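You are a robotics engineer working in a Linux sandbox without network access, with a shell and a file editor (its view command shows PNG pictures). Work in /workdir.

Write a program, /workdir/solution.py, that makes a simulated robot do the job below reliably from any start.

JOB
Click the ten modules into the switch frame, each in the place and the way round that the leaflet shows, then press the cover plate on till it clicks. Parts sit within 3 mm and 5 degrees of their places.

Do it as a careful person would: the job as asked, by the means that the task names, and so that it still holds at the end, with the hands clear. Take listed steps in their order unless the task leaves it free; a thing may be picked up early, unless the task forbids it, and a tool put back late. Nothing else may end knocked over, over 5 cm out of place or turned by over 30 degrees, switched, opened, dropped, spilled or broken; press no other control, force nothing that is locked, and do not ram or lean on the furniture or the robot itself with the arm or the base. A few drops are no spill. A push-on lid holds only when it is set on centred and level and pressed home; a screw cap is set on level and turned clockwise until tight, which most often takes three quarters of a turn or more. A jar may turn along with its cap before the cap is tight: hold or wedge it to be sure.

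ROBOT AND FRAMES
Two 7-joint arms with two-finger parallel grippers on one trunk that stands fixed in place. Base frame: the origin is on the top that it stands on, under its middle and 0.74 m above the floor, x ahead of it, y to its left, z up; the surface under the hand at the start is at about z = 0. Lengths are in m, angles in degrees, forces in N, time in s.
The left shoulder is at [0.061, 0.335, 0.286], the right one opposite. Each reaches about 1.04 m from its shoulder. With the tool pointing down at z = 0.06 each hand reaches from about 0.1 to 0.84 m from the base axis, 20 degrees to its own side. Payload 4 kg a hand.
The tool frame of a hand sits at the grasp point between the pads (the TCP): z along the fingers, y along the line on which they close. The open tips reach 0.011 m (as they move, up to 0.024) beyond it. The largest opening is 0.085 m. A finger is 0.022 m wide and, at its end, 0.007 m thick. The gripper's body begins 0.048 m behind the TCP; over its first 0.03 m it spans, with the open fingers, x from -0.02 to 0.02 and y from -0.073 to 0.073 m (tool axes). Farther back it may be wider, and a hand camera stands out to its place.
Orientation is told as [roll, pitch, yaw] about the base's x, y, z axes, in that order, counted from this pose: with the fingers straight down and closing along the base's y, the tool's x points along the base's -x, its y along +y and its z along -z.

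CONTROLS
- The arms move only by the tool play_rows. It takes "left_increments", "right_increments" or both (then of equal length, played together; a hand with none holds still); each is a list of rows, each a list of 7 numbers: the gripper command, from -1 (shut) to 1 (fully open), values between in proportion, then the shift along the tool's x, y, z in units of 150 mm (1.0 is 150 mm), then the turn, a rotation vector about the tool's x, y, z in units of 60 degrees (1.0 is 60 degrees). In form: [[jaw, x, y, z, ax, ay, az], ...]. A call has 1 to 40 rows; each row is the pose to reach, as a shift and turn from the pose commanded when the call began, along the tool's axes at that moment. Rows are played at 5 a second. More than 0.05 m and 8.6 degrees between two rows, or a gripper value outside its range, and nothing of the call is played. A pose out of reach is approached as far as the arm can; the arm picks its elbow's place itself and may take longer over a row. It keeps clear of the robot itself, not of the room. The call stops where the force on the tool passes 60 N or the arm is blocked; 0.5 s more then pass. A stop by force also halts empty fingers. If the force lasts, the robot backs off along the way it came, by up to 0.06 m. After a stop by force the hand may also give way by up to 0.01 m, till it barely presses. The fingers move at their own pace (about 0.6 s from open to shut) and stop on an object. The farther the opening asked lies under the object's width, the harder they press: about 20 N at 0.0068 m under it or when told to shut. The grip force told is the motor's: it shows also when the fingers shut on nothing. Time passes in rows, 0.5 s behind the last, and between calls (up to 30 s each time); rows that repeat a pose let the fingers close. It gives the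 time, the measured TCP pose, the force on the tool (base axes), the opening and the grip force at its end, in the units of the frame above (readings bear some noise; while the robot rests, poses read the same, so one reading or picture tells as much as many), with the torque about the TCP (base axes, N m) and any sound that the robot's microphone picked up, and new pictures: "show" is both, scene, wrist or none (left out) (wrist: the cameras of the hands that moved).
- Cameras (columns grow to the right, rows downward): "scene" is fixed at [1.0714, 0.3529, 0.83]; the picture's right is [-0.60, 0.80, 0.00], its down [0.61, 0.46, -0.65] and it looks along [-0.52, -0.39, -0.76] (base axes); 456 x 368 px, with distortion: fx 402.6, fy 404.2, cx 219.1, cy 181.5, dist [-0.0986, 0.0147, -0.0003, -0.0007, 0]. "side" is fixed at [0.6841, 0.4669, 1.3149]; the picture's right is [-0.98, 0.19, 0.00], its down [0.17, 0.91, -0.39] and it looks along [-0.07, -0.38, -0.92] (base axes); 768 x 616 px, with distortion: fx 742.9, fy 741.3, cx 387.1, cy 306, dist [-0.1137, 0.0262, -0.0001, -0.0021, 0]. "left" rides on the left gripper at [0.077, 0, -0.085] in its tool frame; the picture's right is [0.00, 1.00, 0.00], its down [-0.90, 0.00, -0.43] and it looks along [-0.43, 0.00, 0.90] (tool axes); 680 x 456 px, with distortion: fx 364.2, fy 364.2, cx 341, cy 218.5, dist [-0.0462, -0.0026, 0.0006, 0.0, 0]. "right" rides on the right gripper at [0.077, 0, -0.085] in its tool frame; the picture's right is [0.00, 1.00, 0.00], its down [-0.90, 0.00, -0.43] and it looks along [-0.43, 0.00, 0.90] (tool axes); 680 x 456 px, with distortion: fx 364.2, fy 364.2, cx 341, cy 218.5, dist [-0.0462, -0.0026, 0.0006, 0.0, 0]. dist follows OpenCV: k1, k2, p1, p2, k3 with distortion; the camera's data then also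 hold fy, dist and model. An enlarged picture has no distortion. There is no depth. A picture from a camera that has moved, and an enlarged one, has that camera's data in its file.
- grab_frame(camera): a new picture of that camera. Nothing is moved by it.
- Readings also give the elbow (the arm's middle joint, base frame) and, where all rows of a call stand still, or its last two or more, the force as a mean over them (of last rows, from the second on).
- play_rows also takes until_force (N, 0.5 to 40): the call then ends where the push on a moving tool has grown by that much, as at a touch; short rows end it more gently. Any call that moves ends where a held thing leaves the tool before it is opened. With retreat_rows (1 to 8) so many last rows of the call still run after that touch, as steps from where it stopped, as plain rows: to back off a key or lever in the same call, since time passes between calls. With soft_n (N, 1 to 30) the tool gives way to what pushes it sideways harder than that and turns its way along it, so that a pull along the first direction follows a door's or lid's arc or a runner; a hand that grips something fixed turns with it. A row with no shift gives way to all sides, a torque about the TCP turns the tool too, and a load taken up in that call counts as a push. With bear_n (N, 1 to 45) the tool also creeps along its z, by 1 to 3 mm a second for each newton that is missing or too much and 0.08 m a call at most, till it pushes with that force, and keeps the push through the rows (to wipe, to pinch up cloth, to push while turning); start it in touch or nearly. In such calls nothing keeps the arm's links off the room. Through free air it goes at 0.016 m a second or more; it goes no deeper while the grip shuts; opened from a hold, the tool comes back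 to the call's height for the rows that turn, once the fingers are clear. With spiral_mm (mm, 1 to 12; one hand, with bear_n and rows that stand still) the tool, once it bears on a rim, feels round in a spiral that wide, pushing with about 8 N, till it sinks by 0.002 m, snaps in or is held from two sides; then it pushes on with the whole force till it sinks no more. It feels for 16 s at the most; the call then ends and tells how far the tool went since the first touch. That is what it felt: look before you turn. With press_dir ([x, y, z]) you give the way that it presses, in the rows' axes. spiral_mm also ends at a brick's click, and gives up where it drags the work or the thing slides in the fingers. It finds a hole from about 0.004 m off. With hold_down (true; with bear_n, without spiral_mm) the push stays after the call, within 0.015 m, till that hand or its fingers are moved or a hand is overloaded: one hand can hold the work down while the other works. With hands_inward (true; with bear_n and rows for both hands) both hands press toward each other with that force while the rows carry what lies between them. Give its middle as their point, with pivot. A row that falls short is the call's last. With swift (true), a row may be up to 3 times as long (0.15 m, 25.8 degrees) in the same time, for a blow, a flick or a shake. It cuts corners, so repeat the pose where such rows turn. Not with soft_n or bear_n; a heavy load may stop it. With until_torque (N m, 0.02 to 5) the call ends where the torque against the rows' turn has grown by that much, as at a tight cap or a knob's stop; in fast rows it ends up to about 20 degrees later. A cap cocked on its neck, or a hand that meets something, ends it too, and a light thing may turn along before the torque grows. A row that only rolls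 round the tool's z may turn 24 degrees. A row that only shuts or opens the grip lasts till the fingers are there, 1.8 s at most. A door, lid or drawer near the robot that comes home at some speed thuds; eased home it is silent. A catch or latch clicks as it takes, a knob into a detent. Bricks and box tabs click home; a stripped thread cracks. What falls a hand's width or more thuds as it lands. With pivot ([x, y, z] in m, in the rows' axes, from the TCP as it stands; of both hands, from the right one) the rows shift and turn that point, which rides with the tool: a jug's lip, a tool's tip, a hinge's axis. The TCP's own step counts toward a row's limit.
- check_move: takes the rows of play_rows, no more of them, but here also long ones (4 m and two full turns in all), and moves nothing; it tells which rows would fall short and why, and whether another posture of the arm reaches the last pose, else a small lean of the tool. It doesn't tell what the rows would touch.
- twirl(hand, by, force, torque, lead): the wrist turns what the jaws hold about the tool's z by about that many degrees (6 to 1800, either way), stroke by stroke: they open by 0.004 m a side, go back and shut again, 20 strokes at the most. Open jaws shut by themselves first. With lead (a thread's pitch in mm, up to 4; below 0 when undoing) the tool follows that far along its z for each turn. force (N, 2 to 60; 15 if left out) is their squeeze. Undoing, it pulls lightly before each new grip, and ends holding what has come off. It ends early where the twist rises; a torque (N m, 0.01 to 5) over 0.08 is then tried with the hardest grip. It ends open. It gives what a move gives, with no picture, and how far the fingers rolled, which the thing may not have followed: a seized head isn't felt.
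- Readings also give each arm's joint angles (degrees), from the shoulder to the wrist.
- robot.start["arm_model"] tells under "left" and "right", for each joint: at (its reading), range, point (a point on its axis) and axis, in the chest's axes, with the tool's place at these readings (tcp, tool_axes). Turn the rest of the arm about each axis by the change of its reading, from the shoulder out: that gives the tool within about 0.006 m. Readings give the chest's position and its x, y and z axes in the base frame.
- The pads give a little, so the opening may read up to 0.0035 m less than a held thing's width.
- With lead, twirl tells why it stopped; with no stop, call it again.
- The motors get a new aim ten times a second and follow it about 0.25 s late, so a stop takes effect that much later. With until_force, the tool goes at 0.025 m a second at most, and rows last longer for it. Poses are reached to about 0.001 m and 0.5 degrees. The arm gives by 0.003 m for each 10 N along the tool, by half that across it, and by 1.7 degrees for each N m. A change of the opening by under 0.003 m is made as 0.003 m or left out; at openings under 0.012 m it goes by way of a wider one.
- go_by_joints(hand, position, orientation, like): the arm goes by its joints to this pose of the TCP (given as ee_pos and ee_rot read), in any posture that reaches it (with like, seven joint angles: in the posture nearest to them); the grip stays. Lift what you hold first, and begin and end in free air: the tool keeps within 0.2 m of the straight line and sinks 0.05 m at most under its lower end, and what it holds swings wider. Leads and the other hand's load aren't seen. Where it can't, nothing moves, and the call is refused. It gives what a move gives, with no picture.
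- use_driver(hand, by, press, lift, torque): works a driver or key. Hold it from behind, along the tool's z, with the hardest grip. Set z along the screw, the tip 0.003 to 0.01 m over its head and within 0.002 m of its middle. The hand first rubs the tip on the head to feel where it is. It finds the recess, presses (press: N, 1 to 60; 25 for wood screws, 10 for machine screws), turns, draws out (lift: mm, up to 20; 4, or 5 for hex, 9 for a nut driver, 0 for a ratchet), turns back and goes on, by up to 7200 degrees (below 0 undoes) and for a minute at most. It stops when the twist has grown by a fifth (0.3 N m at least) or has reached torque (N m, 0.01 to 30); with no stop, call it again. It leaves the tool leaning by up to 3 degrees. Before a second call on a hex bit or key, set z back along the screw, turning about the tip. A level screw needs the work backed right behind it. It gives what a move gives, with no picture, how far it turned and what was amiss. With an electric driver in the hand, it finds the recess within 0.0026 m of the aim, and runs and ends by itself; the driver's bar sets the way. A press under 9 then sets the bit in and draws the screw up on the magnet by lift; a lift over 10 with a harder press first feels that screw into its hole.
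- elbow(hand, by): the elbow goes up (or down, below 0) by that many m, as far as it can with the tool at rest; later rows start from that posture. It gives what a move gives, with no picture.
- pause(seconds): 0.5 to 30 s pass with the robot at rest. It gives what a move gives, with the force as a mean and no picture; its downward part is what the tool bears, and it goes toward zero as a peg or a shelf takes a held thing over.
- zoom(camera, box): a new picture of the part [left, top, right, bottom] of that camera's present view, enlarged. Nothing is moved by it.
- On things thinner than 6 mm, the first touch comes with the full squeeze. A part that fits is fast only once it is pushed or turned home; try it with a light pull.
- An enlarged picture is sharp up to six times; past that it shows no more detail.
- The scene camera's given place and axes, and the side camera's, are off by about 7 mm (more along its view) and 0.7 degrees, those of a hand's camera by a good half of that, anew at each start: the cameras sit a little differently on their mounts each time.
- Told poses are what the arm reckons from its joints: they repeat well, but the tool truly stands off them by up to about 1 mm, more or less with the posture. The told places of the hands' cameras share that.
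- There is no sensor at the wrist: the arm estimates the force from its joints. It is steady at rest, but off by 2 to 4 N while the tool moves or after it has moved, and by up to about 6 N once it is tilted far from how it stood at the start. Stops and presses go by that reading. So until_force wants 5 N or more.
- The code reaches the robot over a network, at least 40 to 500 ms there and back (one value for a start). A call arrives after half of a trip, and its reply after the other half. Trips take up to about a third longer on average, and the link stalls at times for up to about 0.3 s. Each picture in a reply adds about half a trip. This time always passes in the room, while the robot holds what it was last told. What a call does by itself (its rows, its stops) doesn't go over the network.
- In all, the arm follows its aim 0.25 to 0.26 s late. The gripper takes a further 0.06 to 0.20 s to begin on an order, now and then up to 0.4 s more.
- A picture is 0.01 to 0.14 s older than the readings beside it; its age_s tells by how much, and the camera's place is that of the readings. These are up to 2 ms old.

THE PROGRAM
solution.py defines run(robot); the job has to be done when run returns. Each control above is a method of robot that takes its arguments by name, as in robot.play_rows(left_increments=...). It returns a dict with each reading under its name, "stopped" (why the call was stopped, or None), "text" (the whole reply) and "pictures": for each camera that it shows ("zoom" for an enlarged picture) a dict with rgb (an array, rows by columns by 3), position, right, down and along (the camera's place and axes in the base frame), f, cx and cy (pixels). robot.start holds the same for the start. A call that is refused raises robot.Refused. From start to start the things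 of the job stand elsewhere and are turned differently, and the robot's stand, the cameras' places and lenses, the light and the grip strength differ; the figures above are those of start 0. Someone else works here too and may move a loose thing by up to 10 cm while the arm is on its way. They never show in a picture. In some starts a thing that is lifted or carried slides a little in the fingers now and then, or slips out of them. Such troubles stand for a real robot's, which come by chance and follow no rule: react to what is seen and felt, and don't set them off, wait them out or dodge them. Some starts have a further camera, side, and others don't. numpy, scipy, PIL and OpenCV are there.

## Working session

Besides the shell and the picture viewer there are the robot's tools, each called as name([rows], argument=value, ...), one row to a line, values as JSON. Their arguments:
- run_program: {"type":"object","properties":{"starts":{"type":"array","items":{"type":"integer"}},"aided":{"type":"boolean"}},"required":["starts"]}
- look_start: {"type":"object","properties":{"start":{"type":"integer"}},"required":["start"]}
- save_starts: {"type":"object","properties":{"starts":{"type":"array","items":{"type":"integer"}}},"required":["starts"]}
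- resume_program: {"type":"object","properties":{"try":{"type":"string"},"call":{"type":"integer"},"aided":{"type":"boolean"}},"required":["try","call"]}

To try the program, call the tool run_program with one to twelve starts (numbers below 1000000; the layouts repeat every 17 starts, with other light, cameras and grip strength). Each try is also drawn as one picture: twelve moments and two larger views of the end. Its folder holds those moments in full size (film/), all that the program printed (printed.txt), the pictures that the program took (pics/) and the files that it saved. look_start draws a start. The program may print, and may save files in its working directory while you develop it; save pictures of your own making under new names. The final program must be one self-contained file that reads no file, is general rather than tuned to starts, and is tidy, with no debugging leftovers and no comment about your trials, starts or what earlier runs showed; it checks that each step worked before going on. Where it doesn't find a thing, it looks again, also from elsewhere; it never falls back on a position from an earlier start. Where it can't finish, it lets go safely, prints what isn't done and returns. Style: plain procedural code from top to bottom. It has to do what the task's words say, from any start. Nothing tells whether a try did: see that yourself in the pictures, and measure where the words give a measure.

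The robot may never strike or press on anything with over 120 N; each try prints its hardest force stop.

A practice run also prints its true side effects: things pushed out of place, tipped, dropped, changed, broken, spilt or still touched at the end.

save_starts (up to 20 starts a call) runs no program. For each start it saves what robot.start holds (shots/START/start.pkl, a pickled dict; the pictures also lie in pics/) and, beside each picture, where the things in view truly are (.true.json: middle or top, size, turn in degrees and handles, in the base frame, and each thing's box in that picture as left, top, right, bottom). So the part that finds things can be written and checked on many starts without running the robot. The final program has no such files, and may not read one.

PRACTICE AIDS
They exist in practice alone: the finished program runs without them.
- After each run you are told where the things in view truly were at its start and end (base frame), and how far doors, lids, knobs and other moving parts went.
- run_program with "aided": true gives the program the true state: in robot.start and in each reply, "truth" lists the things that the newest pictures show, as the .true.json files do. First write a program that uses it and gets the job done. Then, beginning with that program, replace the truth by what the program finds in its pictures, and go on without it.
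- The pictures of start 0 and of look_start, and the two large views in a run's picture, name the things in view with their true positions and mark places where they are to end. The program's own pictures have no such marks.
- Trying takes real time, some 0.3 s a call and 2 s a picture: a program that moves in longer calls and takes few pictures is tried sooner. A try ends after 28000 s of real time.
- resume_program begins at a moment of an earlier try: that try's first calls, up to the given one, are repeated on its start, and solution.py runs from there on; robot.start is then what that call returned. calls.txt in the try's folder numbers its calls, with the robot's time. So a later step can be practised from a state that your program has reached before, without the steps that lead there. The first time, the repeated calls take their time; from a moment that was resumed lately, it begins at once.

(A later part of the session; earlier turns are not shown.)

```bash
cd /workdir && wc -l src/*.py src_v1/*.py dev/*.py && cat src/00_head.py src/10_geom.py src/20_parts.py
```

```text
    33 src/00_head.py
    94 src/10_geom.py
    99 src/20_parts.py
   259 src/30_arm.py
   125 src/40_move.py
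   215 src/50_see.py
   111 src/60_find.py
   241 src/62_survey.py
   271 src/70_handle.py
   143 src/75_fit.py
    74 src/80_cover.py
    51 src/90_run.py
    32 src_v1/00_head.py
    92 src_v1/10_geom.py
    63 src_v1/20_parts.py
   224 src_v1/30_arm.py
   125 src_v1/40_move.py
   211 src_v1/50_see.py
   108 src_v1/60_find.py
   241 src_v1/62_survey.py
   272 src_v1/70_handle.py
   143 src_v1/75_fit.py
    74 src_v1/80_cover.py
    51 src_v1/90_run.py
     6 dev/build.py
    58 dev/cal1.py
    18 dev/cal2.py
    14 dev/col.py
     2 dev/ed.py
    14 dev/faces.py
    12 dev/faces2.py
    10 dev/kin0.py
    20 dev/leaf.py
    94 dev/log.py
    10 dev/mont.py
    20 dev/prof.py
    19 dev/rect.py
    27 dev/rp.py
    13 dev/t1.py
     7 dev/t2.py
    14 dev/t_map.py
    17 dev/tr.py
    18 dev/x1.py
    13 dev/x2.py
    33 dev/xkin.py
    42 dev/xlib.py
  3833 total
"""Clicks ten modules into a switch frame as its leaflet shows, then presses the cover plate on.

Lengths are in m unless marked mm, angles in degrees. A pose is a 4 x 4 matrix in the base frame.
"""
from itertools import product
from types import SimpleNamespace

import cv2
import numpy as np
from numpy.lib.stride_tricks import sliding_window_view
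from scipy.optimize import least_squares
from scipy.spatial import ConvexHull
from scipy.spatial.transform import Rotation

MM = 0.001
X, Y, Z = np.eye(3)
HANDS = ("left", "right")
DOWN = np.diag([-1.0, 1.0, -1.0])  # the tool's axes at zero roll, pitch and yaw
HALF_TURN = np.diag([-1.0, -1.0, 1.0, 1.0])
FULL_OPENING = 0.0852

# The leaflet, with the frame's label toward the reader: the top row, then the bottom row, left to right.
LEAFLET_ROWS = (("light switch", "light switch", "fan regulator", "light switch", "light switch"),
                ("power switch", "indicator", "socket", "blank", "charger"))

# All that is known of the robot and the room; run() fills it.
world = SimpleNamespace()


class Setback(Exception):
    """A step did not work out."""


# ---------------------------------------------------------------- poses

def turn(axis, degrees):
    """Rotation matrix about an axis."""
    axis = np.asarray(axis, float)
    return Rotation.from_rotvec(axis / np.linalg.norm(axis) * np.radians(degrees)).as_matrix()


def pose(position=(0, 0, 0), axes=np.eye(3)):
    result = np.eye(4)
    result[:3, :3], result[:3, 3] = axes, position
    return result


def flat_pose(x, y, z, yaw):
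    return pose((x, y, z), turn(Z, yaw))


def apply(T, points):
    return np.asarray(points) @ T[:3, :3].T + T[:3, 3]


def shifted(T, shift):
    return pose(T[:3, 3] + shift, T[:3, :3])


def nudged(T, step):
    """T shifted by step[:3] and turned about its own origin by the rotation vector step[3:]."""
    return pose(T[:3, 3] + step[:3], Rotation.from_rotvec(step[3:]).as_matrix() @ T[:3, :3])


def apart(A, B):
    """Distance and angle between two poses."""
    angle = Rotation.from_matrix(A[:3, :3].T @ B[:3, :3]).magnitude()
    return np.linalg.norm(A[:3, 3] - B[:3, 3]), np.degrees(angle)


def heading(direction):
    return np.degrees(np.arctan2(direction[1], direction[0]))


def first(entries):
    return entries[0]


def grid(*ranges):
    return np.stack(np.meshgrid(*ranges, indexing="ij"), -1).reshape(-1, len(ranges))


# ---------------------------------------------------------------- shapes

def ring(z, half_x, half_y, x=0, y=0):
    """Corners in m of a level rectangle given in mm."""
    return np.array([[x + a * half_x, y + b * half_y, z] for a, b in ((1, 1), (-1, 1), (-1, -1), (1, -1))]) * MM


def outline(corners):
    return list(zip(corners, np.roll(corners, -1, 0)))


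def loft_edges(rings):
    edges = [edge for corners in rings for edge in outline(corners)]
    return edges + [edge for low, high in zip(rings, rings[1:]) for edge in zip(low, high)]


def make_shape(edges, solids, spacing):
    """A shape is a set of points along its edges, and the convex solids that can hide them."""
    points, tangents = [], []
    for a, b in edges:
        length = np.linalg.norm(b - a)
        count = int(length / spacing)
        for k in range(count if count > 1 else 0):
            points.append(a + (b - a) * (k + 1) / (count + 1))
            tangents.append((b - a) / length)
    solids = [np.vstack(solid) for solid in solids]
    corners = np.vstack(solids)
    return SimpleNamespace(points=np.array(points), tangents=np.array(tangents), solids=solids, corners=corners,
                           planes=[np.unique(ConvexHull(solid).equations.round(6), axis=0) for solid in solids],
                           middle=(corners.min(0) + corners.max(0)) / 2, radius=np.linalg.norm(np.ptp(corners, axis=0)) / 2)


def hidden(points, eye, shape, T):
    """Which points the shape, standing at T, hides from the eye."""
    back = np.linalg.inv(T)
    eye = apply(back, eye)
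    rays = apply(back, points) - eye
    result = np.zeros(len(points), bool)
    for planes in shape.planes:
        rate = rays @ planes[:, :3].T
        cross = -(planes[:, :3] @ eye + planes[:, 3] + 0.1 * MM) / np.where(np.abs(rate) < 1e-9, 1e-9, rate)
        enter = np.where(rate <= -1e-9, cross, 0).max(1)
        leave = np.where(rate > -1e-9, cross, 1).min(1)
        result |= enter < np.minimum(leave, 1)
    return result


# ---------------------------------------------------------------- the parts

# A module's origin is the middle of its back, z points to its face and y to the top of its face.
FLANGE_LOW, FLANGE_HIGH, FLANGE_LENGTH = 22 * MM, 31 * MM, 44.6 * MM
WIDER = 11.25  # mm on either side, for a double module


def module_shape(wider):
    body = [ring(0, 7.7 + wider, 17.4), ring(4, 9.3 + wider, 19), ring(22, 9.3 + wider, 19)]
    flange = [ring(22, 11 + wider, 22.3), ring(30, 11 + wider, 22.3), ring(31, 10 + wider, 21.3)]
    return make_shape(loft_edges(body[1:]) + outline(body[0]) + loft_edges(flange[:2]), [body, flange], 3 * MM)


MODULE = module_shape(0), module_shape(WIDER)  # a single one and a double one

# What each face shows: x, y, z in mm, and the colour there in a light that makes the bench look like WOOD.
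WOOD, WHITE, GREY, BLACK = (120, 95, 65), (190, 187, 160), (125, 127, 113), (45, 45, 38)
RED, ORANGE, GREEN, BLUE = (175, 60, 45), (200, 120, 25), (80, 170, 70), (60, 100, 165)
FACES = {
    "light switch": [(0, 12.7, 32.5, RED), (0, 6, 33, WHITE), (0, -6, 34, WHITE), (0, -12.7, 34.5, WHITE)],
    "power switch": [(0, 12.7, 32.5, WHITE), (0, 6, 33, RED), (0, -6, 34, RED), (0, -12.7, 34.5, RED)],
    "indicator": [(0, 12, 34, ORANGE), (0, 6, 34, ORANGE), (0, -6, 31, WHITE), (0, -12, 31, WHITE)],
    "charger": [(0, 9, 31, BLUE), (0, 0, 31, BLACK), (0, -8, 31, BLACK), (0, -12, 31, GREEN)],
    "blank": [(0, 12.7, 31, GREY), (0, 6, 31, GREY), (0, -6, 31, GREY), (0, -12.7, 31, GREY)],
    "socket": [(0, 11.5, 31, BLACK), (9.5, -9.5, 31, BLACK), (-9.5, -9.5, 31, BLACK), (0, 0, 31, WHITE)],
    "fan regulator": [(0, 9, 43, BLACK), (0, 4, 43, BLACK), (0, -7, 43, GREY), (7, 0, 43, GREY), (-17, 17, 31, WHITE)],
}
DOUBLE_KINDS = ("socket", "fan regulator")

# What stands out of a face: half x, half y and the height of its top in mm.
KNOBS = {"light switch": (8.5, 18, 35), "power switch": (8.5, 18, 35), "indicator": (6, 15, 34), "fan regulator": (13, 13, 43)}

# The frame's origin is the middle of its top, y points away from its label.
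FRAME_HEIGHT, BOARD_HEIGHT = 48.4 * MM, 12 * MM
ROW_Y, SLOT_X = (36, -36), (-56.25, -33.75, 0, 33.75, 56.25)  # mm
SLOTS = list(product(range(2), range(5)))  # row and column


def frame_shape(filled=()):
    """The frame, with the flanges of modules in these slots."""
    rings = [ring(0, 83, 68), ring(-5, 83, 68)]
    solids = [rings[:]]
    for row, column in SLOTS:
        x, y = SLOT_X[column], ROW_Y[row]
        wider = 0 if x else WIDER
        if (row, column) in filled:
            rings.append(ring(8.5, 10.7 + wider, 22, x, y))
            solids.append([ring(0, 10.7 + wider, 22, x, y), rings[-1]])
        else:
            rings.append(ring(0, 9.7 + wider, 19.4, x, y))
    return make_shape([edge for corners in rings for edge in outline(corners)], solids, 5 * MM)


FRAME = frame_shape()

# The cover's origin is the middle of its top. It lies on battens at first.
COVER_THICKNESS, COVER_BAR, BATTEN_HEIGHT = 8 * MM, 26.2 * MM, 18 * MM
COVER_RINGS = [ring(0, 89, 74), ring(-8, 89, 74)] + [ring(0, 68, 22.9, 0, y) for y in ROW_Y]
COVER_BARS = [(89, 13.1, 0, 0), (89, 7.55, 0, 66.45), (89, 7.55, 0, -66.45), (10.5, 74, 78.5, 0), (10.5, 74, -78.5, 0)]
COVER = make_shape([edge for corners in COVER_RINGS for edge in outline(corners)],
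                   [[ring(0, *bar), ring(-8, *bar)] for bar in COVER_BARS], 5 * MM)

# The leaflet's origin is the middle of its front foot, y points to its back.
LEAFLET_WIDTH, LEAFLET_DEPTH, LEAFLET_HEIGHT, LEAFLET_LEAN = 0.42, 0.193, 0.265, 25


# The ways in which a part can lie on the bench.
WAYS = {"upright": np.eye(3), "side": turn(Y, -84.6), "end": turn(X, 79.6), "face": turn(Y, 180)}


def rest_pose(shape, way):
    """The pose in which the shape lies this way on the bench, with its middle over the origin."""
    corners = shape.corners @ WAYS[way].T
    low, high = corners.min(0), corners.max(0)
    return pose(-np.append((low + high)[:2] / 2, low[2]), WAYS[way])


def make_part(shape, T):
    """The record of a module or the cover."""
    up = T[2, :3]
    way = ("side", "end", "upright" if up[2] > 0 else "face")[np.abs(up).argmax()]
    return SimpleNamespace(shape=shape, pose=T, way=way, double=shape is MODULE[1], kind="cover" if shape is COVER else None,
                           slot=None, clicked=False, failures=0)


def middle_of(part):
    return apply(part.pose, part.shape.middle)


def lies_flat(part):
    """Whether the part rests on the bench itself."""
    rest = rest_pose(part.shape, part.way)
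    return abs(part.pose[2, 3] - rest[2, 3]) < 4 * MM and np.abs(np.abs(part.pose[2, :3]) - np.abs(rest[2, :3])).max() < 0.06


def parts():
    return world.modules + [world.cover] * (world.cover is not None)
```

```bash
cd /workdir && cat src/30_arm.py src/40_move.py
```

```text
# ---------------------------------------------------------------- the arms and what they must not touch

def read_arm(model, chest):
    """Shoulder, link lengths and joint senses, found by turning all joints of the model back to zero."""
    points, axes = np.array(model["point"] + [model["tcp"]]), np.array(model["axis"])
    tool_axes = np.array(model["tool_axes"]).T
    for i, angle in enumerate(model["at"]):
        back = turn(axes[i], -angle)
        points[i + 1:] = (points[i + 1:] - points[i]) @ back.T + points[i]
        axes[i + 1:] = axes[i + 1:] @ back.T
        tool_axes = back @ tool_axes
    points += chest
    limits = np.array(model["range"])
    limits[5, 0] = 3  # the wrist is only ever bent one way
    return SimpleNamespace(shoulder=np.append(points[0, :2], points[1, 2]), lengths=np.diff(points[1::2, 2]),
                           senses=axes.round().sum(1), tool_axes=tool_axes.round(), limits=limits)


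def forward(hand, postures):
    """Elbows, wrists and tool poses for rows of joint angles."""
    arm = world.arms[hand]
    angles = np.atleast_2d(postures) * arm.senses
    upper = Rotation.from_euler("ZYZ", angles[:, :3], degrees=True).as_matrix()
    lower = upper @ Rotation.from_rotvec(angles[:, 3:4] * Y, degrees=True).as_matrix()
    last = lower @ Rotation.from_euler("ZYZ", angles[:, 4:], degrees=True).as_matrix()
    elbows = arm.shoulder + arm.lengths[0] * upper[:, :, 2]
    wrists = elbows + arm.lengths[1] * lower[:, :, 2]
    tools = np.tile(np.eye(4), (len(angles), 1, 1))
    tools[:, :3, :3], tools[:, :3, 3] = last @ arm.tool_axes, wrists + arm.lengths[2] * last[:, :, 2]
    return elbows, wrists, tools


def ball_joint_angles(axes):
    """Both sets of z-y-z angles that give these axes."""
    angles = np.degrees([np.arctan2(axes[:, 1, 2], axes[:, 0, 2]), np.arccos(np.clip(axes[:, 2, 2], -1, 1)),
                         np.arctan2(axes[:, 2, 1], -axes[:, 2, 0])]).T
    return angles, angles * [1, -1, 1] + [180, 0, 180]


def backward(hand, T):
    """Rows of joint angles that put the tool at T, with the elbow at various places."""
    arm = world.arms[hand]
    upper_arm, forearm, hand_length = arm.lengths
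    span = T[:3, 3] - hand_length * T[:3, 2] - arm.shoulder
    length = np.linalg.norm(span)
    if not 0.25 < length < upper_arm + forearm - 0.008:
        return np.zeros((0, 7))
    along = span / length
    across = np.cross(along, Z) / np.linalg.norm(along[:2])
    foot = (upper_arm ** 2 + length ** 2 - forearm ** 2) / (2 * length)
    swivel = np.radians(np.arange(-65, 66, 10))[:, None]
    elbows = foot * along + np.sqrt(upper_arm ** 2 - foot ** 2) * (
        np.cos(swivel) * np.cross(across, along) + np.sin(swivel) * across)
    upper, lower = elbows / upper_arm, (span - elbows) / forearm
    hinge = np.cross(upper, lower)
    hinge /= np.linalg.norm(hinge, axis=1, keepdims=True)
    bend = np.degrees(np.arccos(np.sum(upper * lower, 1, keepdims=True)))
    shoulders = ball_joint_angles(np.stack([np.cross(hinge, upper), hinge, upper], 2))
    wrists = ball_joint_angles(np.stack([np.cross(hinge, lower), hinge, lower], 1) @ T[:3, :3] @ arm.tool_axes.T)
    postures = (np.vstack([np.hstack([a, bend, b]) for a in shoulders for b in wrists]) * arm.senses + 180) % 360 - 180
    return postures[within_limits(hand, postures)]


def within_limits(hand, postures):
    low, high = world.arms[hand].limits.T
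    return np.all((postures > low + 7) & (postures < high - 7), -1)


def tip_depth(gap):
    """How far the fingertips reach beyond the TCP at this opening."""
    return (np.sqrt(57 ** 2 - (gap / MM / 2 - 6.1) ** 2) - 32.8) * MM


def hand_balls(gap):
    """The hand as balls in the tool frame: rows of x, y, z and radius."""
    half, tip = gap / MM / 2, tip_depth(gap) / MM
    finger = [(x, half + 3.5, tip - z, 3.5) for x in (-7.5, 0, 7.5) for z in (3.5, 10, 17, 24, 31)]
    finger += [(x, half + y, tip, 0) for x in (-11, 11) for y in (0, 7)] + [(x, half + 13, tip - 6, 0) for x in (-8, 8)]
    finger += [(x, half + 8, tip - z, 5.5) for x in (-3.5, 3.5) for z in (11, 20, 29, 38)]
    finger += [(0, half + 16, tip - 55, 19), (0, 52 + half / 5, -75, 18), (0, 18, -72, 27), (55, 25, -157, 28)]
    body = [(-43, 0, -104, 24), (81, 0, -101, 23)] + [(0, 0, -z, 42) for z in range(120, 310, 30)]
    return np.vstack([finger, np.multiply(finger, [1, -1, 1, 1]), body]) * MM


def placed(T, balls):
    """Balls given in the frame of T, for one pose or a stack of them."""
    middles = balls[:, :3] @ np.swapaxes(T[..., :3, :3], -1, -2) + T[..., None, :3, 3]
    return np.concatenate([middles, np.broadcast_to(balls[:, 3:], middles[..., :1].shape)], -1)


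def link_balls(hand, postures):
    """Upper arm and forearm as balls, one set for each posture."""
    elbows, wrists, _ = forward(hand, postures)
    shoulder = world.arms[hand].shoulder
    middles = np.concatenate([np.linspace(shoulder + 0.4 * (elbows - shoulder), elbows, 6, axis=1),
                              np.linspace(elbows, wrists, 7, axis=1)], 1)
    return np.concatenate([middles, np.full(middles[..., :1].shape, 0.058)], -1)


def block(T, low, high):
    """An obstacle: the box between two corners in the frame of T, as its pose and half sizes."""
    return T @ pose(np.add(low, high) / 2), np.subtract(high, low) / 2


def beam(a, b, radius):
    """An obstacle round the line from a to b."""
    axes = Rotation.align_vectors([b - a], [Z])[0].as_matrix()
    return block(pose(a, axes), (-radius,) * 3, (radius, radius, np.linalg.norm(b - a) + radius))


def part_blocks(part):
    """The part as obstacles: its body, and what stands out of its face."""
    blocks = [block(part.pose, part.shape.corners.min(0), part.shape.corners.max(0))]
    knob = KNOBS.get(part.kind or ("fan regulator" if part.double else "light switch"))
    if knob:
        blocks.append(block(part.pose, np.multiply(knob, (-MM, -MM, 0)), np.multiply(knob, MM)))
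    return blocks


def all_part_blocks(spare=None):
    return [each for part in parts() if part is not spare for each in part_blocks(part)]


def stand():
    """The robot's post, mast, head and arm columns, each as its two ends and its radius."""
    lines = [((0, 0, 0), (0, 0, 0.06), 0.05), ((0, 0, 0.1), (-0.17, 0, 0.85), 0.035),
             ((-0.17, -0.04, 0.9), (-0.17, 0.04, 0.9), 0.07)]
    lines += [(arm.shoulder * [1, 1, 0], arm.shoulder, 0.052) for arm in world.arms.values()]
    return [(np.array(a), np.array(b), radius) for a, b, radius in lines]


def frame_block():
    return block(world.frame, (-0.083, -0.068, -FRAME_HEIGHT), (0.083, 0.068, 0))


def leaflet_blocks():
    half, slant = LEAFLET_WIDTH / 2 + 0.005, LEAFLET_HEIGHT / np.cos(np.radians(LEAFLET_LEAN))
    return [block(world.leaflet @ pose(axes=turn(X, -LEAFLET_LEAN)), (-half, 0, 0), (half, 0.01, slant)),
            block(world.leaflet, (-half, 0.12, 0), (half, LEAFLET_DEPTH, LEAFLET_HEIGHT)),
            block(world.leaflet, (-half, 0.06, 0), (half, 0.12, LEAFLET_HEIGHT / 2))]


def furniture():
    """The leaflet, the frame with its board, and the cover's battens, as far as they have been found."""
    blocks = leaflet_blocks()
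    if world.frame is not None:
        board = block(world.frame, (-0.12, -0.085, -FRAME_HEIGHT), (0.12, 0.085, BOARD_HEIGHT - FRAME_HEIGHT + 2 * MM))
        blocks += [frame_block(), board]
    return blocks + world.battens


def room_blocks():
    return [block(pose(), (-2, -2, -1), (2, 2, 0)), block(world.wall, (-2, 0, 0), (2, 1, 2))] + [beam(*line) for line in stand()]


def obstacles(hand, spare=None, as_now=False):
    """All that this hand and its arm must keep clear of, the other arm parked or as it is now.

    Spare is a part to leave out.
    """
    other = other_hand(hand)
    elbow, wrist, T = (each[0] for each in forward(other, joints(other) if as_now else world.parking[other]))
    blocks = [beam(world.arms[other].shoulder, elbow, 0.06), beam(elbow, wrist, 0.06),
              block(T, (-0.1, -0.1, -0.31), (0.1, 0.1, 0.03))]
    return stacked(blocks + room_blocks() + furniture() + all_part_blocks(spare) + world.clutter)


def stacked(blocks):
    poses, halves = (np.array(each) for each in zip(*blocks))
    return np.linalg.inv(poses), halves


def clearance(balls, blocks):
    """The least distance from each set of balls to the stacked blocks."""
    backs, halves = blocks
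    local = (balls[..., :3] @ backs[:, :3, :3].reshape(-1, 3).T).reshape(*balls.shape[:-1], -1, 3) + backs[:, :3, 3]
    beyond = np.abs(local) - halves
    distance = np.linalg.norm(np.maximum(beyond, 0), axis=-1) + np.minimum(beyond.max(-1), 0)
    return (distance.min(-1) - balls[..., 3]).min(-1)


def screened(points, eye, blocks):
    """Which points the stacked blocks hide from the eye."""
    backs, halves = blocks
    origins = backs[:, :3, :3] @ eye + backs[:, :3, 3]
    rays = np.einsum("bij,nj->nbi", backs[:, :3, :3], points - eye) + 1e-12
    near, far = (-np.sign(rays) * halves - origins) / rays, (np.sign(rays) * halves - origins) / rays
    return np.any(near.max(-1) < np.minimum(far.min(-1), 0.995), 1)


def best_posture(hand, T, blocks, near):
    """The easiest posture for this tool pose that keeps the arm clear, and its cost; near is the posture before."""
    postures = backward(hand, T)
    if not len(postures):
        return None, np.inf
    room = clearance(link_balls(hand, postures), blocks)
    low, high = world.arms[hand].limits.T
    spare = np.minimum(postures - low, high - postures)
    elbows = forward(hand, postures)[0]
    cost = (np.abs(postures - near).max(1) / 100 + np.abs(postures - near).sum(1) / 400
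            + 12 * (elbows[:, 2].max() - elbows[:, 2]) + 30 * np.maximum(0.1 - room, 0)
            + np.maximum(28 - spare, 0).sum(1) / 10 + np.maximum(45 - postures[:, 3], 0) / 15
            + np.maximum(np.abs(postures[:, 4]) - 90, 0) / 50 + np.where(room < 0.025, np.inf, 0))
    return postures[cost.argmin()], cost.min()


def direct_legs(hand, start, end):
    """The straight line in joint angles, cut into legs on which the tool goes straight enough for go_by_joints."""
    track = forward(hand, np.linspace(start, end, 15))[2][:, :3, 3]
    if (np.linalg.norm(track - np.linspace(track[0], track[-1], 15), axis=1).max() < 0.15
            and track[:, 2].min() > min(track[0, 2], track[-1, 2]) - 0.03):
        return [end]
    return direct_legs(hand, start, (start + end) / 2) + direct_legs(hand, (start + end) / 2, end)


def room_on(hand, postures, balls, blocks):
    """The places of the tool in these postures, and the clearances of the hand and of the arm."""
    tools = forward(hand, postures)[2]
    return tools[:, :3, 3], np.c_[clearance(placed(tools, balls), blocks), clearance(link_balls(hand, postures), blocks)]


def way_is_free(hand, way, balls, blocks, ends):
    """Whether straight lines through these postures keep clear. The clearance may shrink toward that at the two ends."""
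    for start, end in zip(way, way[1:]):
        count = int(np.max(np.abs(end - start) / (1.5, 1.5, 1.5, 1.5, 3, 3, 5))) + 6
        places, room = room_on(hand, np.linspace(start, end, count), balls, blocks)
        needed = ends[1] - 0.004 + 0.2 * np.linalg.norm(places[:, None] - ends[0], axis=2)[..., None]
        if np.any(room < np.minimum(needed.min(1), (0.028, 0.04))):
            return False
    return True


def plan_way(hand, goal, balls, blocks, detour):
    """Postures that lead from the present one to the goal: straight, over a rise or, with detour, round about."""
    start = joints(hand)
    ends = room_on(hand, np.array([start, goal]), balls, blocks)
    ways = [[start, goal]]
    for rise in np.outer([3, 6, 10, 15, 22, 30], np.eye(7)[1]):
        ways += [[start, *(start + np.outer(stops, goal - start) - rise), goal] for stops in ([0.5], [0.8], [0.2], [0, 1])]
    for way in [] if detour else ways:
        if within_limits(hand, np.array(way))[1:-1].all() and way_is_free(hand, way, balls, blocks, ends):
            return way
    trees = [[start]], [[goal]]
    for spread in np.repeat([8, 15, 25, 40], 3):
        vias = start + world.random.uniform(0, 1, (60, 1)) * (goal - start) + world.random.normal(0, spread, (60, 7))
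        vias = vias[within_limits(hand, vias)]
        tools = forward(hand, vias)[2]
        vias = vias[(clearance(placed(tools, balls), blocks) > 0.05) & (tools[:, 2, 2] < -0.4)]
        for via in sorted(vias, key=lambda q: np.abs(q - start).max() + np.abs(q - goal).max()):
            links = [next((way for way in tree[:1] + sorted(tree[1:], key=lambda way: np.abs(way[-1] - via).sum())[:2]
                           if way_is_free(hand, [way[-1], via], balls, blocks, ends)), None) for tree in trees]
            if all(links):
                return links[0] + [via] + links[1][::-1]
            for tree, way in zip(trees, links):
                if way:
                    tree.append(way + [via])
    raise Setback("no free way for the arm")


# ---------------------------------------------------------------- moving

def command(name, **arguments):
    """Calls the robot and keeps its readings."""
    try:
        reply = getattr(world.robot, name)(**arguments)
    except world.robot.Refused as refusal:
        raise Setback(f"{name} was refused: {refusal}") from None
    world.now.update(reply)
    world.clicks += any(word in str(reply.get("heard")) for word in ("snap", "click"))
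    return reply


def other_hand(hand):
    return HANDS[hand == HANDS[0]]


def tool(hand):
    axes = Rotation.from_euler("xyz", world.now[hand + "_ee_rot"], degrees=True).as_matrix()
    return pose(world.now[hand + "_ee_pos"], axes @ DOWN)


def joints(hand):
    return np.array(world.now[hand + "_joint angles"], float)


def opening(hand):
    return world.now[hand + "_finger_gap"]


def slide(hand, T=None, gap=None, step=0.02, rest=2, **options):
    """Moves the tool straight to T, with the fingers told to take this gap, and lets it come to rest."""
    if gap is not None:
        world.gaps[hand] = gap
    change = np.eye(4) if T is None else np.linalg.inv(tool(hand)) @ T
    shift, twist = change[:3, 3], Rotation.from_matrix(change[:3, :3]).as_rotvec(degrees=True)
    count = int(min(max(np.linalg.norm(shift) / step, np.linalg.norm(twist) / 4), 39 - rest)) + 1
    jaw = 2 * world.gaps[hand] / FULL_OPENING - 1
    rows = [np.r_[jaw, part * shift / 0.15, part * twist / 60].tolist()
            for part in np.minimum(np.arange(1, count + rest + 1) / count, 1)]
    return command("play_rows", **{hand + "_increments": rows}, **options)


def slide_exactly(hand, T, **options):
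    for _ in range(3):
        distance, angle = apart(tool(hand), T)
        if distance < 0.5 * MM and angle < 0.4:
            return
        if slide(hand, T, **options)["stopped"]:
            raise Setback("the hand met something")


def lower(hand, T, force=10):
    """Moves slowly to T, or until the hand is pushed back. Returns how far above T it has stopped."""
    slide(hand, T, step=0.005, until_force=force)
    return tool(hand)[2, 3] - T[2, 3]


def rise(hand, height):
    """Lifts the tool straight up. After a hard push one move falls short."""
    T = shifted(tool(hand), height * Z)
    slide(hand, T, step=0.012, rest=1)
    if apart(tool(hand), T)[0] > 0.005:
        slide(hand, T, step=0.012, rest=1)


def travel(hand, T, posture, load=np.zeros((0, 4)), spare=None):
    """Goes through free air to the tool pose T; load is what the hand holds, as balls in the tool frame."""
    balls = np.vstack([hand_balls(opening(hand)), load])
    for attempt in range(4):
        way = plan_way(hand, posture, balls, obstacles(hand, spare, as_now=True), detour=attempt > 0)
        legs = [leg for start, end in zip(way, way[1:]) for leg in direct_legs(hand, start, end)]
        try:
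            for like, goal in zip(legs, list(forward(hand, legs)[2][:-1]) + [T]):
                angles = Rotation.from_matrix(goal[:3, :3] @ DOWN).as_euler("xyz", degrees=True)
                reply = command("go_by_joints", hand=hand, position=goal[:3, 3].tolist(),
                                orientation=angles.tolist(), like=like.tolist())
                if reply["stopped"]:
                    break
        except Setback:
            continue
        if apart(tool(hand), T)[0] > 0.01:
            raise Setback("the arm was stopped on its way")
        return
    raise Setback("the arm found no way")


def parking_posture(hand):
    """A posture with the hand drawn up before its own shoulder, out of the other one's way."""
    shoulder = world.arms[hand].shoulder
    blocks = stacked(room_blocks() + furniture())
    choices = []
    for outward, yaw in grid([0.1, 0.05, 0, -0.05, -0.1], [0, 90]):
        T = pose(shoulder + [0.21, outward * np.sign(shoulder[1]), 0.09], turn(Z, yaw) @ DOWN)
        if clearance(np.array([[*T[:3, 3] + 0.1 * Z, 0.11]]), blocks) > 0.03:
            posture, cost = best_posture(hand, T, blocks, np.array([0, -15, 0, 110, 0, 85, 90]))
            choices.append((cost - 6 * outward, posture))
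    return cheapest(choices, "no place to park the arm")[1]


def park(hand):
    posture = np.append(world.parking[hand][:6], joints(hand)[6].clip(-160, 160))
    travel(hand, forward(hand, posture)[2][0], posture)
    world.parked.add(hand)


def working_hand():
    return min(HANDS, key=lambda hand: hand in world.parked)


def take_turn(hand):
    """Makes this hand the working one."""
    if other_hand(hand) not in world.parked:
        park(other_hand(hand))
    world.parked.discard(hand)


def cheapest(choices, complaint):
    """The choice with the lowest cost, which is its first entry."""
    best = min(choices, key=first, default=(np.inf,))
    if best[0] == np.inf:
        raise Setback(complaint)
    return best
```

```bash
cd /workdir && cat src/50_see.py src/60_find.py
```

```text
# ---------------------------------------------------------------- pictures

def make_view(camera, picture):
    """A picture freed of distortion, with its camera's told pose and the pixels that the arms leave open."""
    rgb, f, centre = picture["rgb"], picture["f"], np.array([picture["cx"], picture["cy"]])
    if "dist" in picture:
        lens, plain = (np.array([[f, 0, centre[0]], [0, fy, centre[1]], [0, 0, 1]]) for fy in (picture["fy"], f))
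        maps = cv2.initUndistortRectifyMap(lens, np.array(picture["dist"]), None, plain, rgb.shape[1::-1], cv2.CV_32FC1)
        rgb = cv2.remap(rgb, *maps, cv2.INTER_LINEAR, borderMode=cv2.BORDER_REPLICATE)
    axes = Rotation.from_matrix(np.c_[picture["right"], picture["down"], picture["along"]]).as_matrix()
    smooth = cv2.GaussianBlur(rgb.astype(np.float32), (0, 0), 0.8)
    view = SimpleNamespace(camera=camera, told=pose(picture["position"], axes), f=f, centre=centre, rgb=smooth,
                           log=np.log(smooth + 15), open=np.ones(rgb.shape[:2], np.uint8))
    balls = [placed(tool(hand), hand_balls(opening(hand))) for hand in HANDS]
    balls += [link_balls(hand, joints(hand))[0] for hand in HANDS]
    balls = np.vstack(balls + [np.linspace([*a, radius], [*b, radius], 20) for a, b, radius in stand()])
    depths = (balls[:, :3] - view.told[:3, 3]) @ axes[:, 2]
    for middle, radius, depth in zip(project(view, balls[:, :3]), balls[:, 3], depths):
        if depth > radius + 0.02:
            cv2.circle(view.open, middle.round().astype(int).tolist(), int(1.15 * f * radius / depth) + 2, 0, -1)
    return view


def eye(view):
    """The camera's pose, with what has been learnt of how it really sits."""
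    return view.told @ world.mount_errors.get(view.camera, np.eye(4))


def project(view, points, camera_pose=None):
    local = apply(np.linalg.inv(eye(view) if camera_pose is None else camera_pose), points)
    return local[..., :2] / np.maximum(local[..., 2:], 0.01) * view.f + view.centre


def sample(image, pixels):
    """The image at these places (a table of columns and rows), and zero outside it."""
    return cv2.remap(np.asarray(image, np.float32), np.asarray(pixels, np.float32), None, cv2.INTER_LINEAR)


def silhouette(view, solids):
    """The pixels covered by convex solids, each given by its corners."""
    mask = np.zeros_like(view.open)
    for corners in solids:
        cv2.fillConvexPoly(mask, cv2.convexHull(np.clip(project(view, corners), -9999, 9999).round().astype(np.int32)), 1)
    return mask


def block_corners(blocks):
    return [apply(T, grid(*[(-1, 1)] * 3) * half) for T, half in blocks]


def tint(rgb):
    """Colour without brightness: red against blue, and green against both."""
    log = np.log(rgb + 6)
    return np.stack([log[..., 0] - log[..., 2], 2 * log[..., 1] - log[..., 0] - log[..., 2]], -1)


def learn_wood(view):
    """Takes the warmest large part of a wide picture for the bench."""
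    tints = tint(view.rgb[::3, ::3]).reshape(-1, 2)
    warm = tints[tints[:, 0] > np.percentile(tints[:, 0], 95) - 0.15]
    if len(warm) >= world.wood_counts.get(view.camera, 0) or np.median(warm[:, 0]) > world.wood[view.camera][0] + 0.15:
        world.wood[view.camera], world.wood_counts[view.camera] = np.median(warm, 0), len(warm)
        world.wood_colours[view.camera] = np.median(view.rgb[wood_pixels(view)], 0)


def off_wood(view):
    return tint(view.rgb) - world.wood[view.camera]


def wood_pixels(view):
    difference = off_wood(view)
    return (np.linalg.norm(difference, axis=-1) < 0.23) & (view.open > 0)


def wide_view(hand):
    view = make_view(hand, command("grab_frame", camera=hand)["pictures"][hand])
    learn_wood(view)
    return view


def close_view(hand, point, radius):
    """An enlarged picture of what lies within this radius of the point."""
    camera = world.cameras[hand]
    local = apply(np.linalg.inv(tool(hand) @ camera.mount), point)
    middle, half = local[:2] / local[2] * camera.f + camera.centre, radius / local[2] * camera.f
    low, high = np.clip([middle - half, middle + half], 0, camera.size).astype(int)
    return make_view(hand, command("zoom", camera=hand, box=low.tolist() + high.tolist())["pictures"]["zoom"])


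def bring_camera(point, distance, hands=HANDS, leans=(0, 13, 25, 38), yaws=range(0, 360, 20), wish=None):
    """Brings a hand's camera to look at the point; wish may give a further cost for each viewing direction."""
    choices = []
    for hand in hands:
        blocks, balls = obstacles(hand), hand_balls(opening(hand))
        back = np.linalg.inv(world.cameras[hand].mount)
        for lean, yaw in grid(leans, yaws):
            axes = turn(Z, yaw) @ turn(Y, -lean)
            along = -axes[:, 2]
            T = pose(point - distance * along, axes @ turn(Y, -7) @ np.c_[Y, X, -Z]) @ back
            if clearance(placed(T, balls), blocks) > 0.04:
                posture, cost = best_posture(hand, T, blocks, joints(hand))
                cost += (wish(along) if wish else lean / 15) + 1.5 * (hand in world.parked) + world.random.uniform(0, 0.5)
                choices.append((cost, hand, T, posture))
    _, hand, T, posture = cheapest(choices, "no camera can look there")
    take_turn(hand)
    travel(hand, T, posture)
    return hand


# ---------------------------------------------------------------- fitting shapes to edges

def edge_pixels(view, shape, T):
    """Where the shape's edge points lie in the picture, the normals there, and which can be seen."""
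    points = apply(T, shape.points)
    pixels = project(view, points)
    along = project(view, points + MM * shape.tangents @ T[:3, :3].T) - pixels
    normals = along[:, ::-1] * [1, -1] / (np.linalg.norm(along, axis=1, keepdims=True) + 1e-9)
    return pixels, normals, ~hidden(points, eye(view)[:3, 3], shape, T)


def pixels_per_metre(view, point):
    return view.f / ((point - eye(view)[:3, 3]) @ eye(view)[:3, 2])


def match_edges(view, shape, T, reach, screens=None):
    """For each edge point of the shape, the best edge in the picture within about this reach.

    Screens are stacked blocks that may stand in front of the shape.
    """
    pixels, normals, visible = edge_pixels(view, shape, T)
    visible &= sample(view.open, [pixels])[0] > 0.99
    if screens:
        visible &= ~screened(apply(T, shape.points), eye(view)[:3, 3], screens)
    scale = pixels_per_metre(view, T[:3, 3])
    width = max(reach * scale, 1.2)
    steps = np.arange(-int(2 * width) - 3, int(2 * width) + 4)
    lines = pixels[:, None] + steps[:, None] * normals[:, None]
    along = normals[:, None, ::-1] * [1, -1]
    profile = np.mean([cv2.remap(view.log, (lines + k * along).astype(np.float32), None, cv2.INTER_LINEAR,
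                                 borderMode=cv2.BORDER_REPLICATE) for k in (-3, -1, 1, 3)], 0)
    slope = np.linalg.norm(profile[:, 2:] - profile[:, :-2], axis=2)
    before, here, after = slope[:, :-2], slope[:, 1:-1], slope[:, 2:]
    offsets = steps[2:-2] + np.clip(0.5 * (before - after) / np.minimum(before - 2 * here + after, -1e-6), -1, 1)
    peaks = (here >= before) & (here > after) & (here > 0.035)
    merit = peaks * np.sqrt(np.minimum(here / 0.3, 1)) * np.exp(-0.5 * (offsets / width) ** 2)
    best = np.arange(len(pixels)), merit.argmax(1)
    return SimpleNamespace(pixels=pixels, normals=normals, visible=visible, weights=merit[best] * visible,
                           targets=np.sum(normals * pixels, 1) + offsets[best], scale=scale)


def misfit(view, shape, T, match, camera_pose=None):
    """Weighted distances in m between the shape's edge points and their matches."""
    pixels = project(view, apply(T, shape.points), camera_pose)
    return (np.sum(pixels * match.normals, 1) - match.targets) * match.weights / match.scale


def leeway(shifts, turns, axes=np.eye(3)):
    """How far a pose may be expected to be off: along (mm) and about (degrees) the given axes."""
    return np.kron(np.eye(2), axes) * np.r_[np.multiply(shifts, MM), np.radians(turns)]


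def fit(views, shape, T, freedom, reaches=(3, 2, 1.2, 0.7, 0.4), screens=None):
    """Moves the shape from T, within its leeway, until its edges lie on those of the pictures.

    Returns the pose and the matches in the last picture.
    """
    step = np.zeros(6)
    for reach in np.multiply(reaches, MM):
        poses = [nudged(T, freedom @ (step + 0.01 * d)) for d in np.eye(7, 6, -1)]
        matches = [(view, match_edges(view, shape, poses[0], reach, screens)) for view in views]
        now, *moved = (np.hstack([misfit(view, shape, each, match) for view, match in matches]) / (1.5 * reach) for each in poses)
        slopes = (np.array(moved) - now) / 0.01
        step -= np.linalg.solve(slopes @ slopes.T + np.eye(6), slopes @ now + step)
    T = nudged(T, freedom @ step)
    return T, match_edges(views[-1], shape, T, 0.5 * MM, screens)


def share(flags, among):
    return np.sum(flags & among) / max(among.sum(), 1)


def support(match):
    """The share of the visible edge points that have an edge under them."""
    return share(match.weights > 0.25, match.visible)


def search(view, guesses, radius, cell, covers=()):
    """Shifts each guess (shape, pose) sideways by up to the radius to where its edges fit best.

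    Edges in front of the covers, which are blocks, do not count. Returns the score and the pose for each guess.
    """
    zoom = 1 / (cell * pixels_per_metre(view, guesses[0][1][:3, 3]))
    small, open_pixels = (cv2.resize(image, None, fx=zoom, fy=zoom, interpolation=cv2.INTER_AREA)
                          for image in (view.log, np.float32(view.open & ~silhouette(view, block_corners(covers)))))
    dx, dy = cv2.Sobel(small, -1, 1, 0), cv2.Sobel(small, -1, 0, 1)
    reach = int(radius / cell)
    layers = []
    for angle in np.arange(8) * np.pi / 8:
        across, along = (np.linalg.norm(dx * np.cos(a) + dy * np.sin(a), axis=2) for a in (angle, angle + np.pi / 2))
        layer = np.sqrt(np.clip(across - along - 0.08, 0, 1)) * open_pixels
        layers.append(np.pad(cv2.GaussianBlur(cv2.dilate(layer, np.ones((2, 2))), (0, 0), 0.8), reach))
    windows = sliding_window_view(np.float32(layers), (2 * reach + 1,) * 2, axis=(1, 2))
    results = []
    for shape, T in guesses:
        pixels, normals, visible = edge_pixels(view, shape, T)
        columns, rows = np.clip(pixels[visible] * zoom, 0, np.subtract(small.shape[1::-1], 1)).round().astype(int).T
        slants = np.round(np.arctan2(normals[visible, 1], normals[visible, 0]) * 8 / np.pi).astype(int) % 8
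        scores = windows[slants, rows, columns].mean(0)
        shift = np.subtract(np.unravel_index(scores.argmax(), scores.shape)[::-1], reach) / zoom
        ray = eye(view)[:3, :3] @ np.append((project(view, T[:3, 3]) + shift - view.centre) / view.f, 1)
        place = eye(view)[:3, 3] + ray * (T[2, 3] - eye(view)[2, 3]) / ray[2]
        results.append((scores.max(), pose(place, T[:3, :3])))
    return results


# ---------------------------------------------------------------- a map of the bench

CELL = 0.004
MAP_X, MAP_Y = np.arange(-0.1, 1.15, CELL), np.arange(-0.7, 0.85, CELL)
CELLS = grid(MAP_X, MAP_Y).reshape(len(MAP_X), len(MAP_Y), 2)


def cells_at(height):
    return np.dstack([CELLS, np.full(CELLS.shape[:2], height)])


def opened(cells, width):
    """The map without what is narrower than this many cells."""
    return cv2.morphologyEx(np.uint8(cells), cv2.MORPH_OPEN, np.ones((width, width))) > 0


def bench_map(views, height, covers=(), grain=1):
    """The cells at this height through which a view saw wood, and those where views saw only something else."""
    wood, seen = np.zeros((2, *CELLS.shape[:2]), bool)
    for view in views:
        pixels = project(view, cells_at(height))
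        open_pixels = view.open & ~silhouette(view, block_corners(covers))
        wood |= opened(sample(wood_pixels(view) & open_pixels, pixels) > 0.7, grain)
        seen |= sample(open_pixels, pixels) > 0.99
    return wood, seen & ~wood


def blue_map(views, height):
    """The share of the views that saw each cell blue."""
    blue, seen = np.zeros((2, *CELLS.shape[:2]))
    for view in views:
        pixels = project(view, cells_at(height))
        blue += sample(np.clip(-off_wood(view)[..., 0] / 0.3 - 1.7, 0, 1) * view.open, pixels)
        seen += sample(view.open, pixels)
    return blue / np.maximum(seen, 1)


def find_pattern(layers, size, yaws, height):
    """The score and pose at which a pattern fits the maps best.

    Each layer is a map and the boxes (x, y, half x, half y in mm) over which its mean counts toward the score.
    """
    steps = np.arange(-int(size / CELL), int(size / CELL) + 1) * CELL / MM
    choices = []
    for yaw in yaws:
        local = grid(steps, steps) @ turn(Z, yaw)[:2, :2]
        score = 0
        for layer, boxes in layers:
            kernel = np.any([np.all(np.abs(local - box[:2]) < box[2:], 1) for box in boxes], 0).reshape(len(steps), -1)
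            score += cv2.filter2D(np.float32(layer), -1, np.float32(kernel / kernel.sum()), borderType=cv2.BORDER_CONSTANT)
        choices.append((score.max(), flat_pose(*CELLS.reshape(-1, 2)[score.argmax()], height, yaw)))
    return max(choices, key=first)


def border(half_x, half_y, width):
    """Four boxes round a rectangle."""
    return [box for side in (-1, 1) for box in ((side * (half_x + width / 2), 0, width / 2, half_y),
                                                (0, side * (half_y + width / 2), half_x, width / 2))]


def find_leaflet(views):
    """The leaflet stands on the bench with bare wood before and beside it. The wall is the bench's edge behind it."""
    wood, solid = bench_map(views, 0, grain=6)
    foot = [(solid, [(0, 10, 210, 10)]), (wood, [(0, -10, 210, 10)])]
    rest = [(solid, [(0, 60, 210, 40)]), (wood, [(0, -100, 160, 60)]),
            (wood / 2, [(-230, 50, 20, 50)]), (wood / 2, [(230, 50, 20, 50)])]
    coarse = find_pattern(foot + rest, 0.27, range(0, 360, 6), 0)[1]
    near = np.linalg.norm(CELLS - coarse[:2, 3], axis=2) < 0.3
    layers = [(3 * near * layer, boxes) for layer, boxes in foot] + rest
    score, leaflet = find_pattern(layers, 0.27, heading(coarse[:, 0]) + np.arange(-14, 15), 0)
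    if score < 6.8:
        raise Setback("the leaflet was not found")
    _, labels, stats, _ = cv2.connectedComponentsWithStats(np.uint8(opened(wood, 12)))
    bench = np.uint8(labels == 1 + stats[1:, cv2.CC_STAT_AREA].argmax())
    walls = [leaflet @ pose(axes=turn(Z, yaw)) for yaw in range(-3, 4)]
    depth, wall = min(((apply(np.linalg.inv(T), cells_at(0)[bench > 0])[:, 1].max(), T) for T in walls),
                      key=first)
    world.leaflet, world.wall = leaflet, wall @ pose((0, np.clip(depth, LEAFLET_DEPTH, LEAFLET_DEPTH + 0.03), 0))
    world.bench = cv2.fillConvexPoly(bench, cv2.convexHull(cv2.findNonZero(bench)), 1) > 0


def correct_leaflet(views):
    """Puts the leaflet's foot on the line where the wood ends in these views."""
    wood, solid = bench_map(views, 0, grain=3)
    x, y, _ = np.moveaxis(apply(np.linalg.inv(world.leaflet), cells_at(0)), -1, 0)
    near = (np.abs(x) < 0.18) & (np.abs(y) < 0.04)
    if min(np.sum(wood & near), np.sum(solid & near)) > 300:
        lines = grid(np.arange(-0.03, 0.031, 0.002), np.arange(-0.08, 0.081, 0.01))
        votes = (y[near] > lines[:, :1] + lines[:, 1:] * x[near]) @ (1.0 * solid[near] - wood[near])
        offset, slope = lines[votes.argmax()]
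        world.leaflet = world.leaflet @ flat_pose(0, offset, 0, np.degrees(slope))


def rough_frame(views):
    wood, solid = bench_map(views, FRAME_HEIGHT)
    layers = [(solid - blue_map(views, FRAME_HEIGHT), [(0, 0, 83, 68)]), (wood, border(83, 68, 24))]
    score, T = find_pattern(layers, 0.14, range(0, 180, 3), FRAME_HEIGHT)
    return T if score > 1.4 else None


def rough_cover(views):
    choices = []
    for height in np.add((BATTEN_HEIGHT, FRAME_HEIGHT + 0.012), COVER_THICKNESS):
        blue = blue_map(views, height)
        layers = [(blue, border(68, 59, 18) + [(0, 0, 68, 13)]),
                  (-blue, border(89, 74, 20) + [(0, y, 68, 23) for y in ROW_Y])]
        choices.append(find_pattern(layers, 0.15, range(0, 180, 3), height))
    score, T = max(choices, key=first)
    return T if score > 0.35 else None
```

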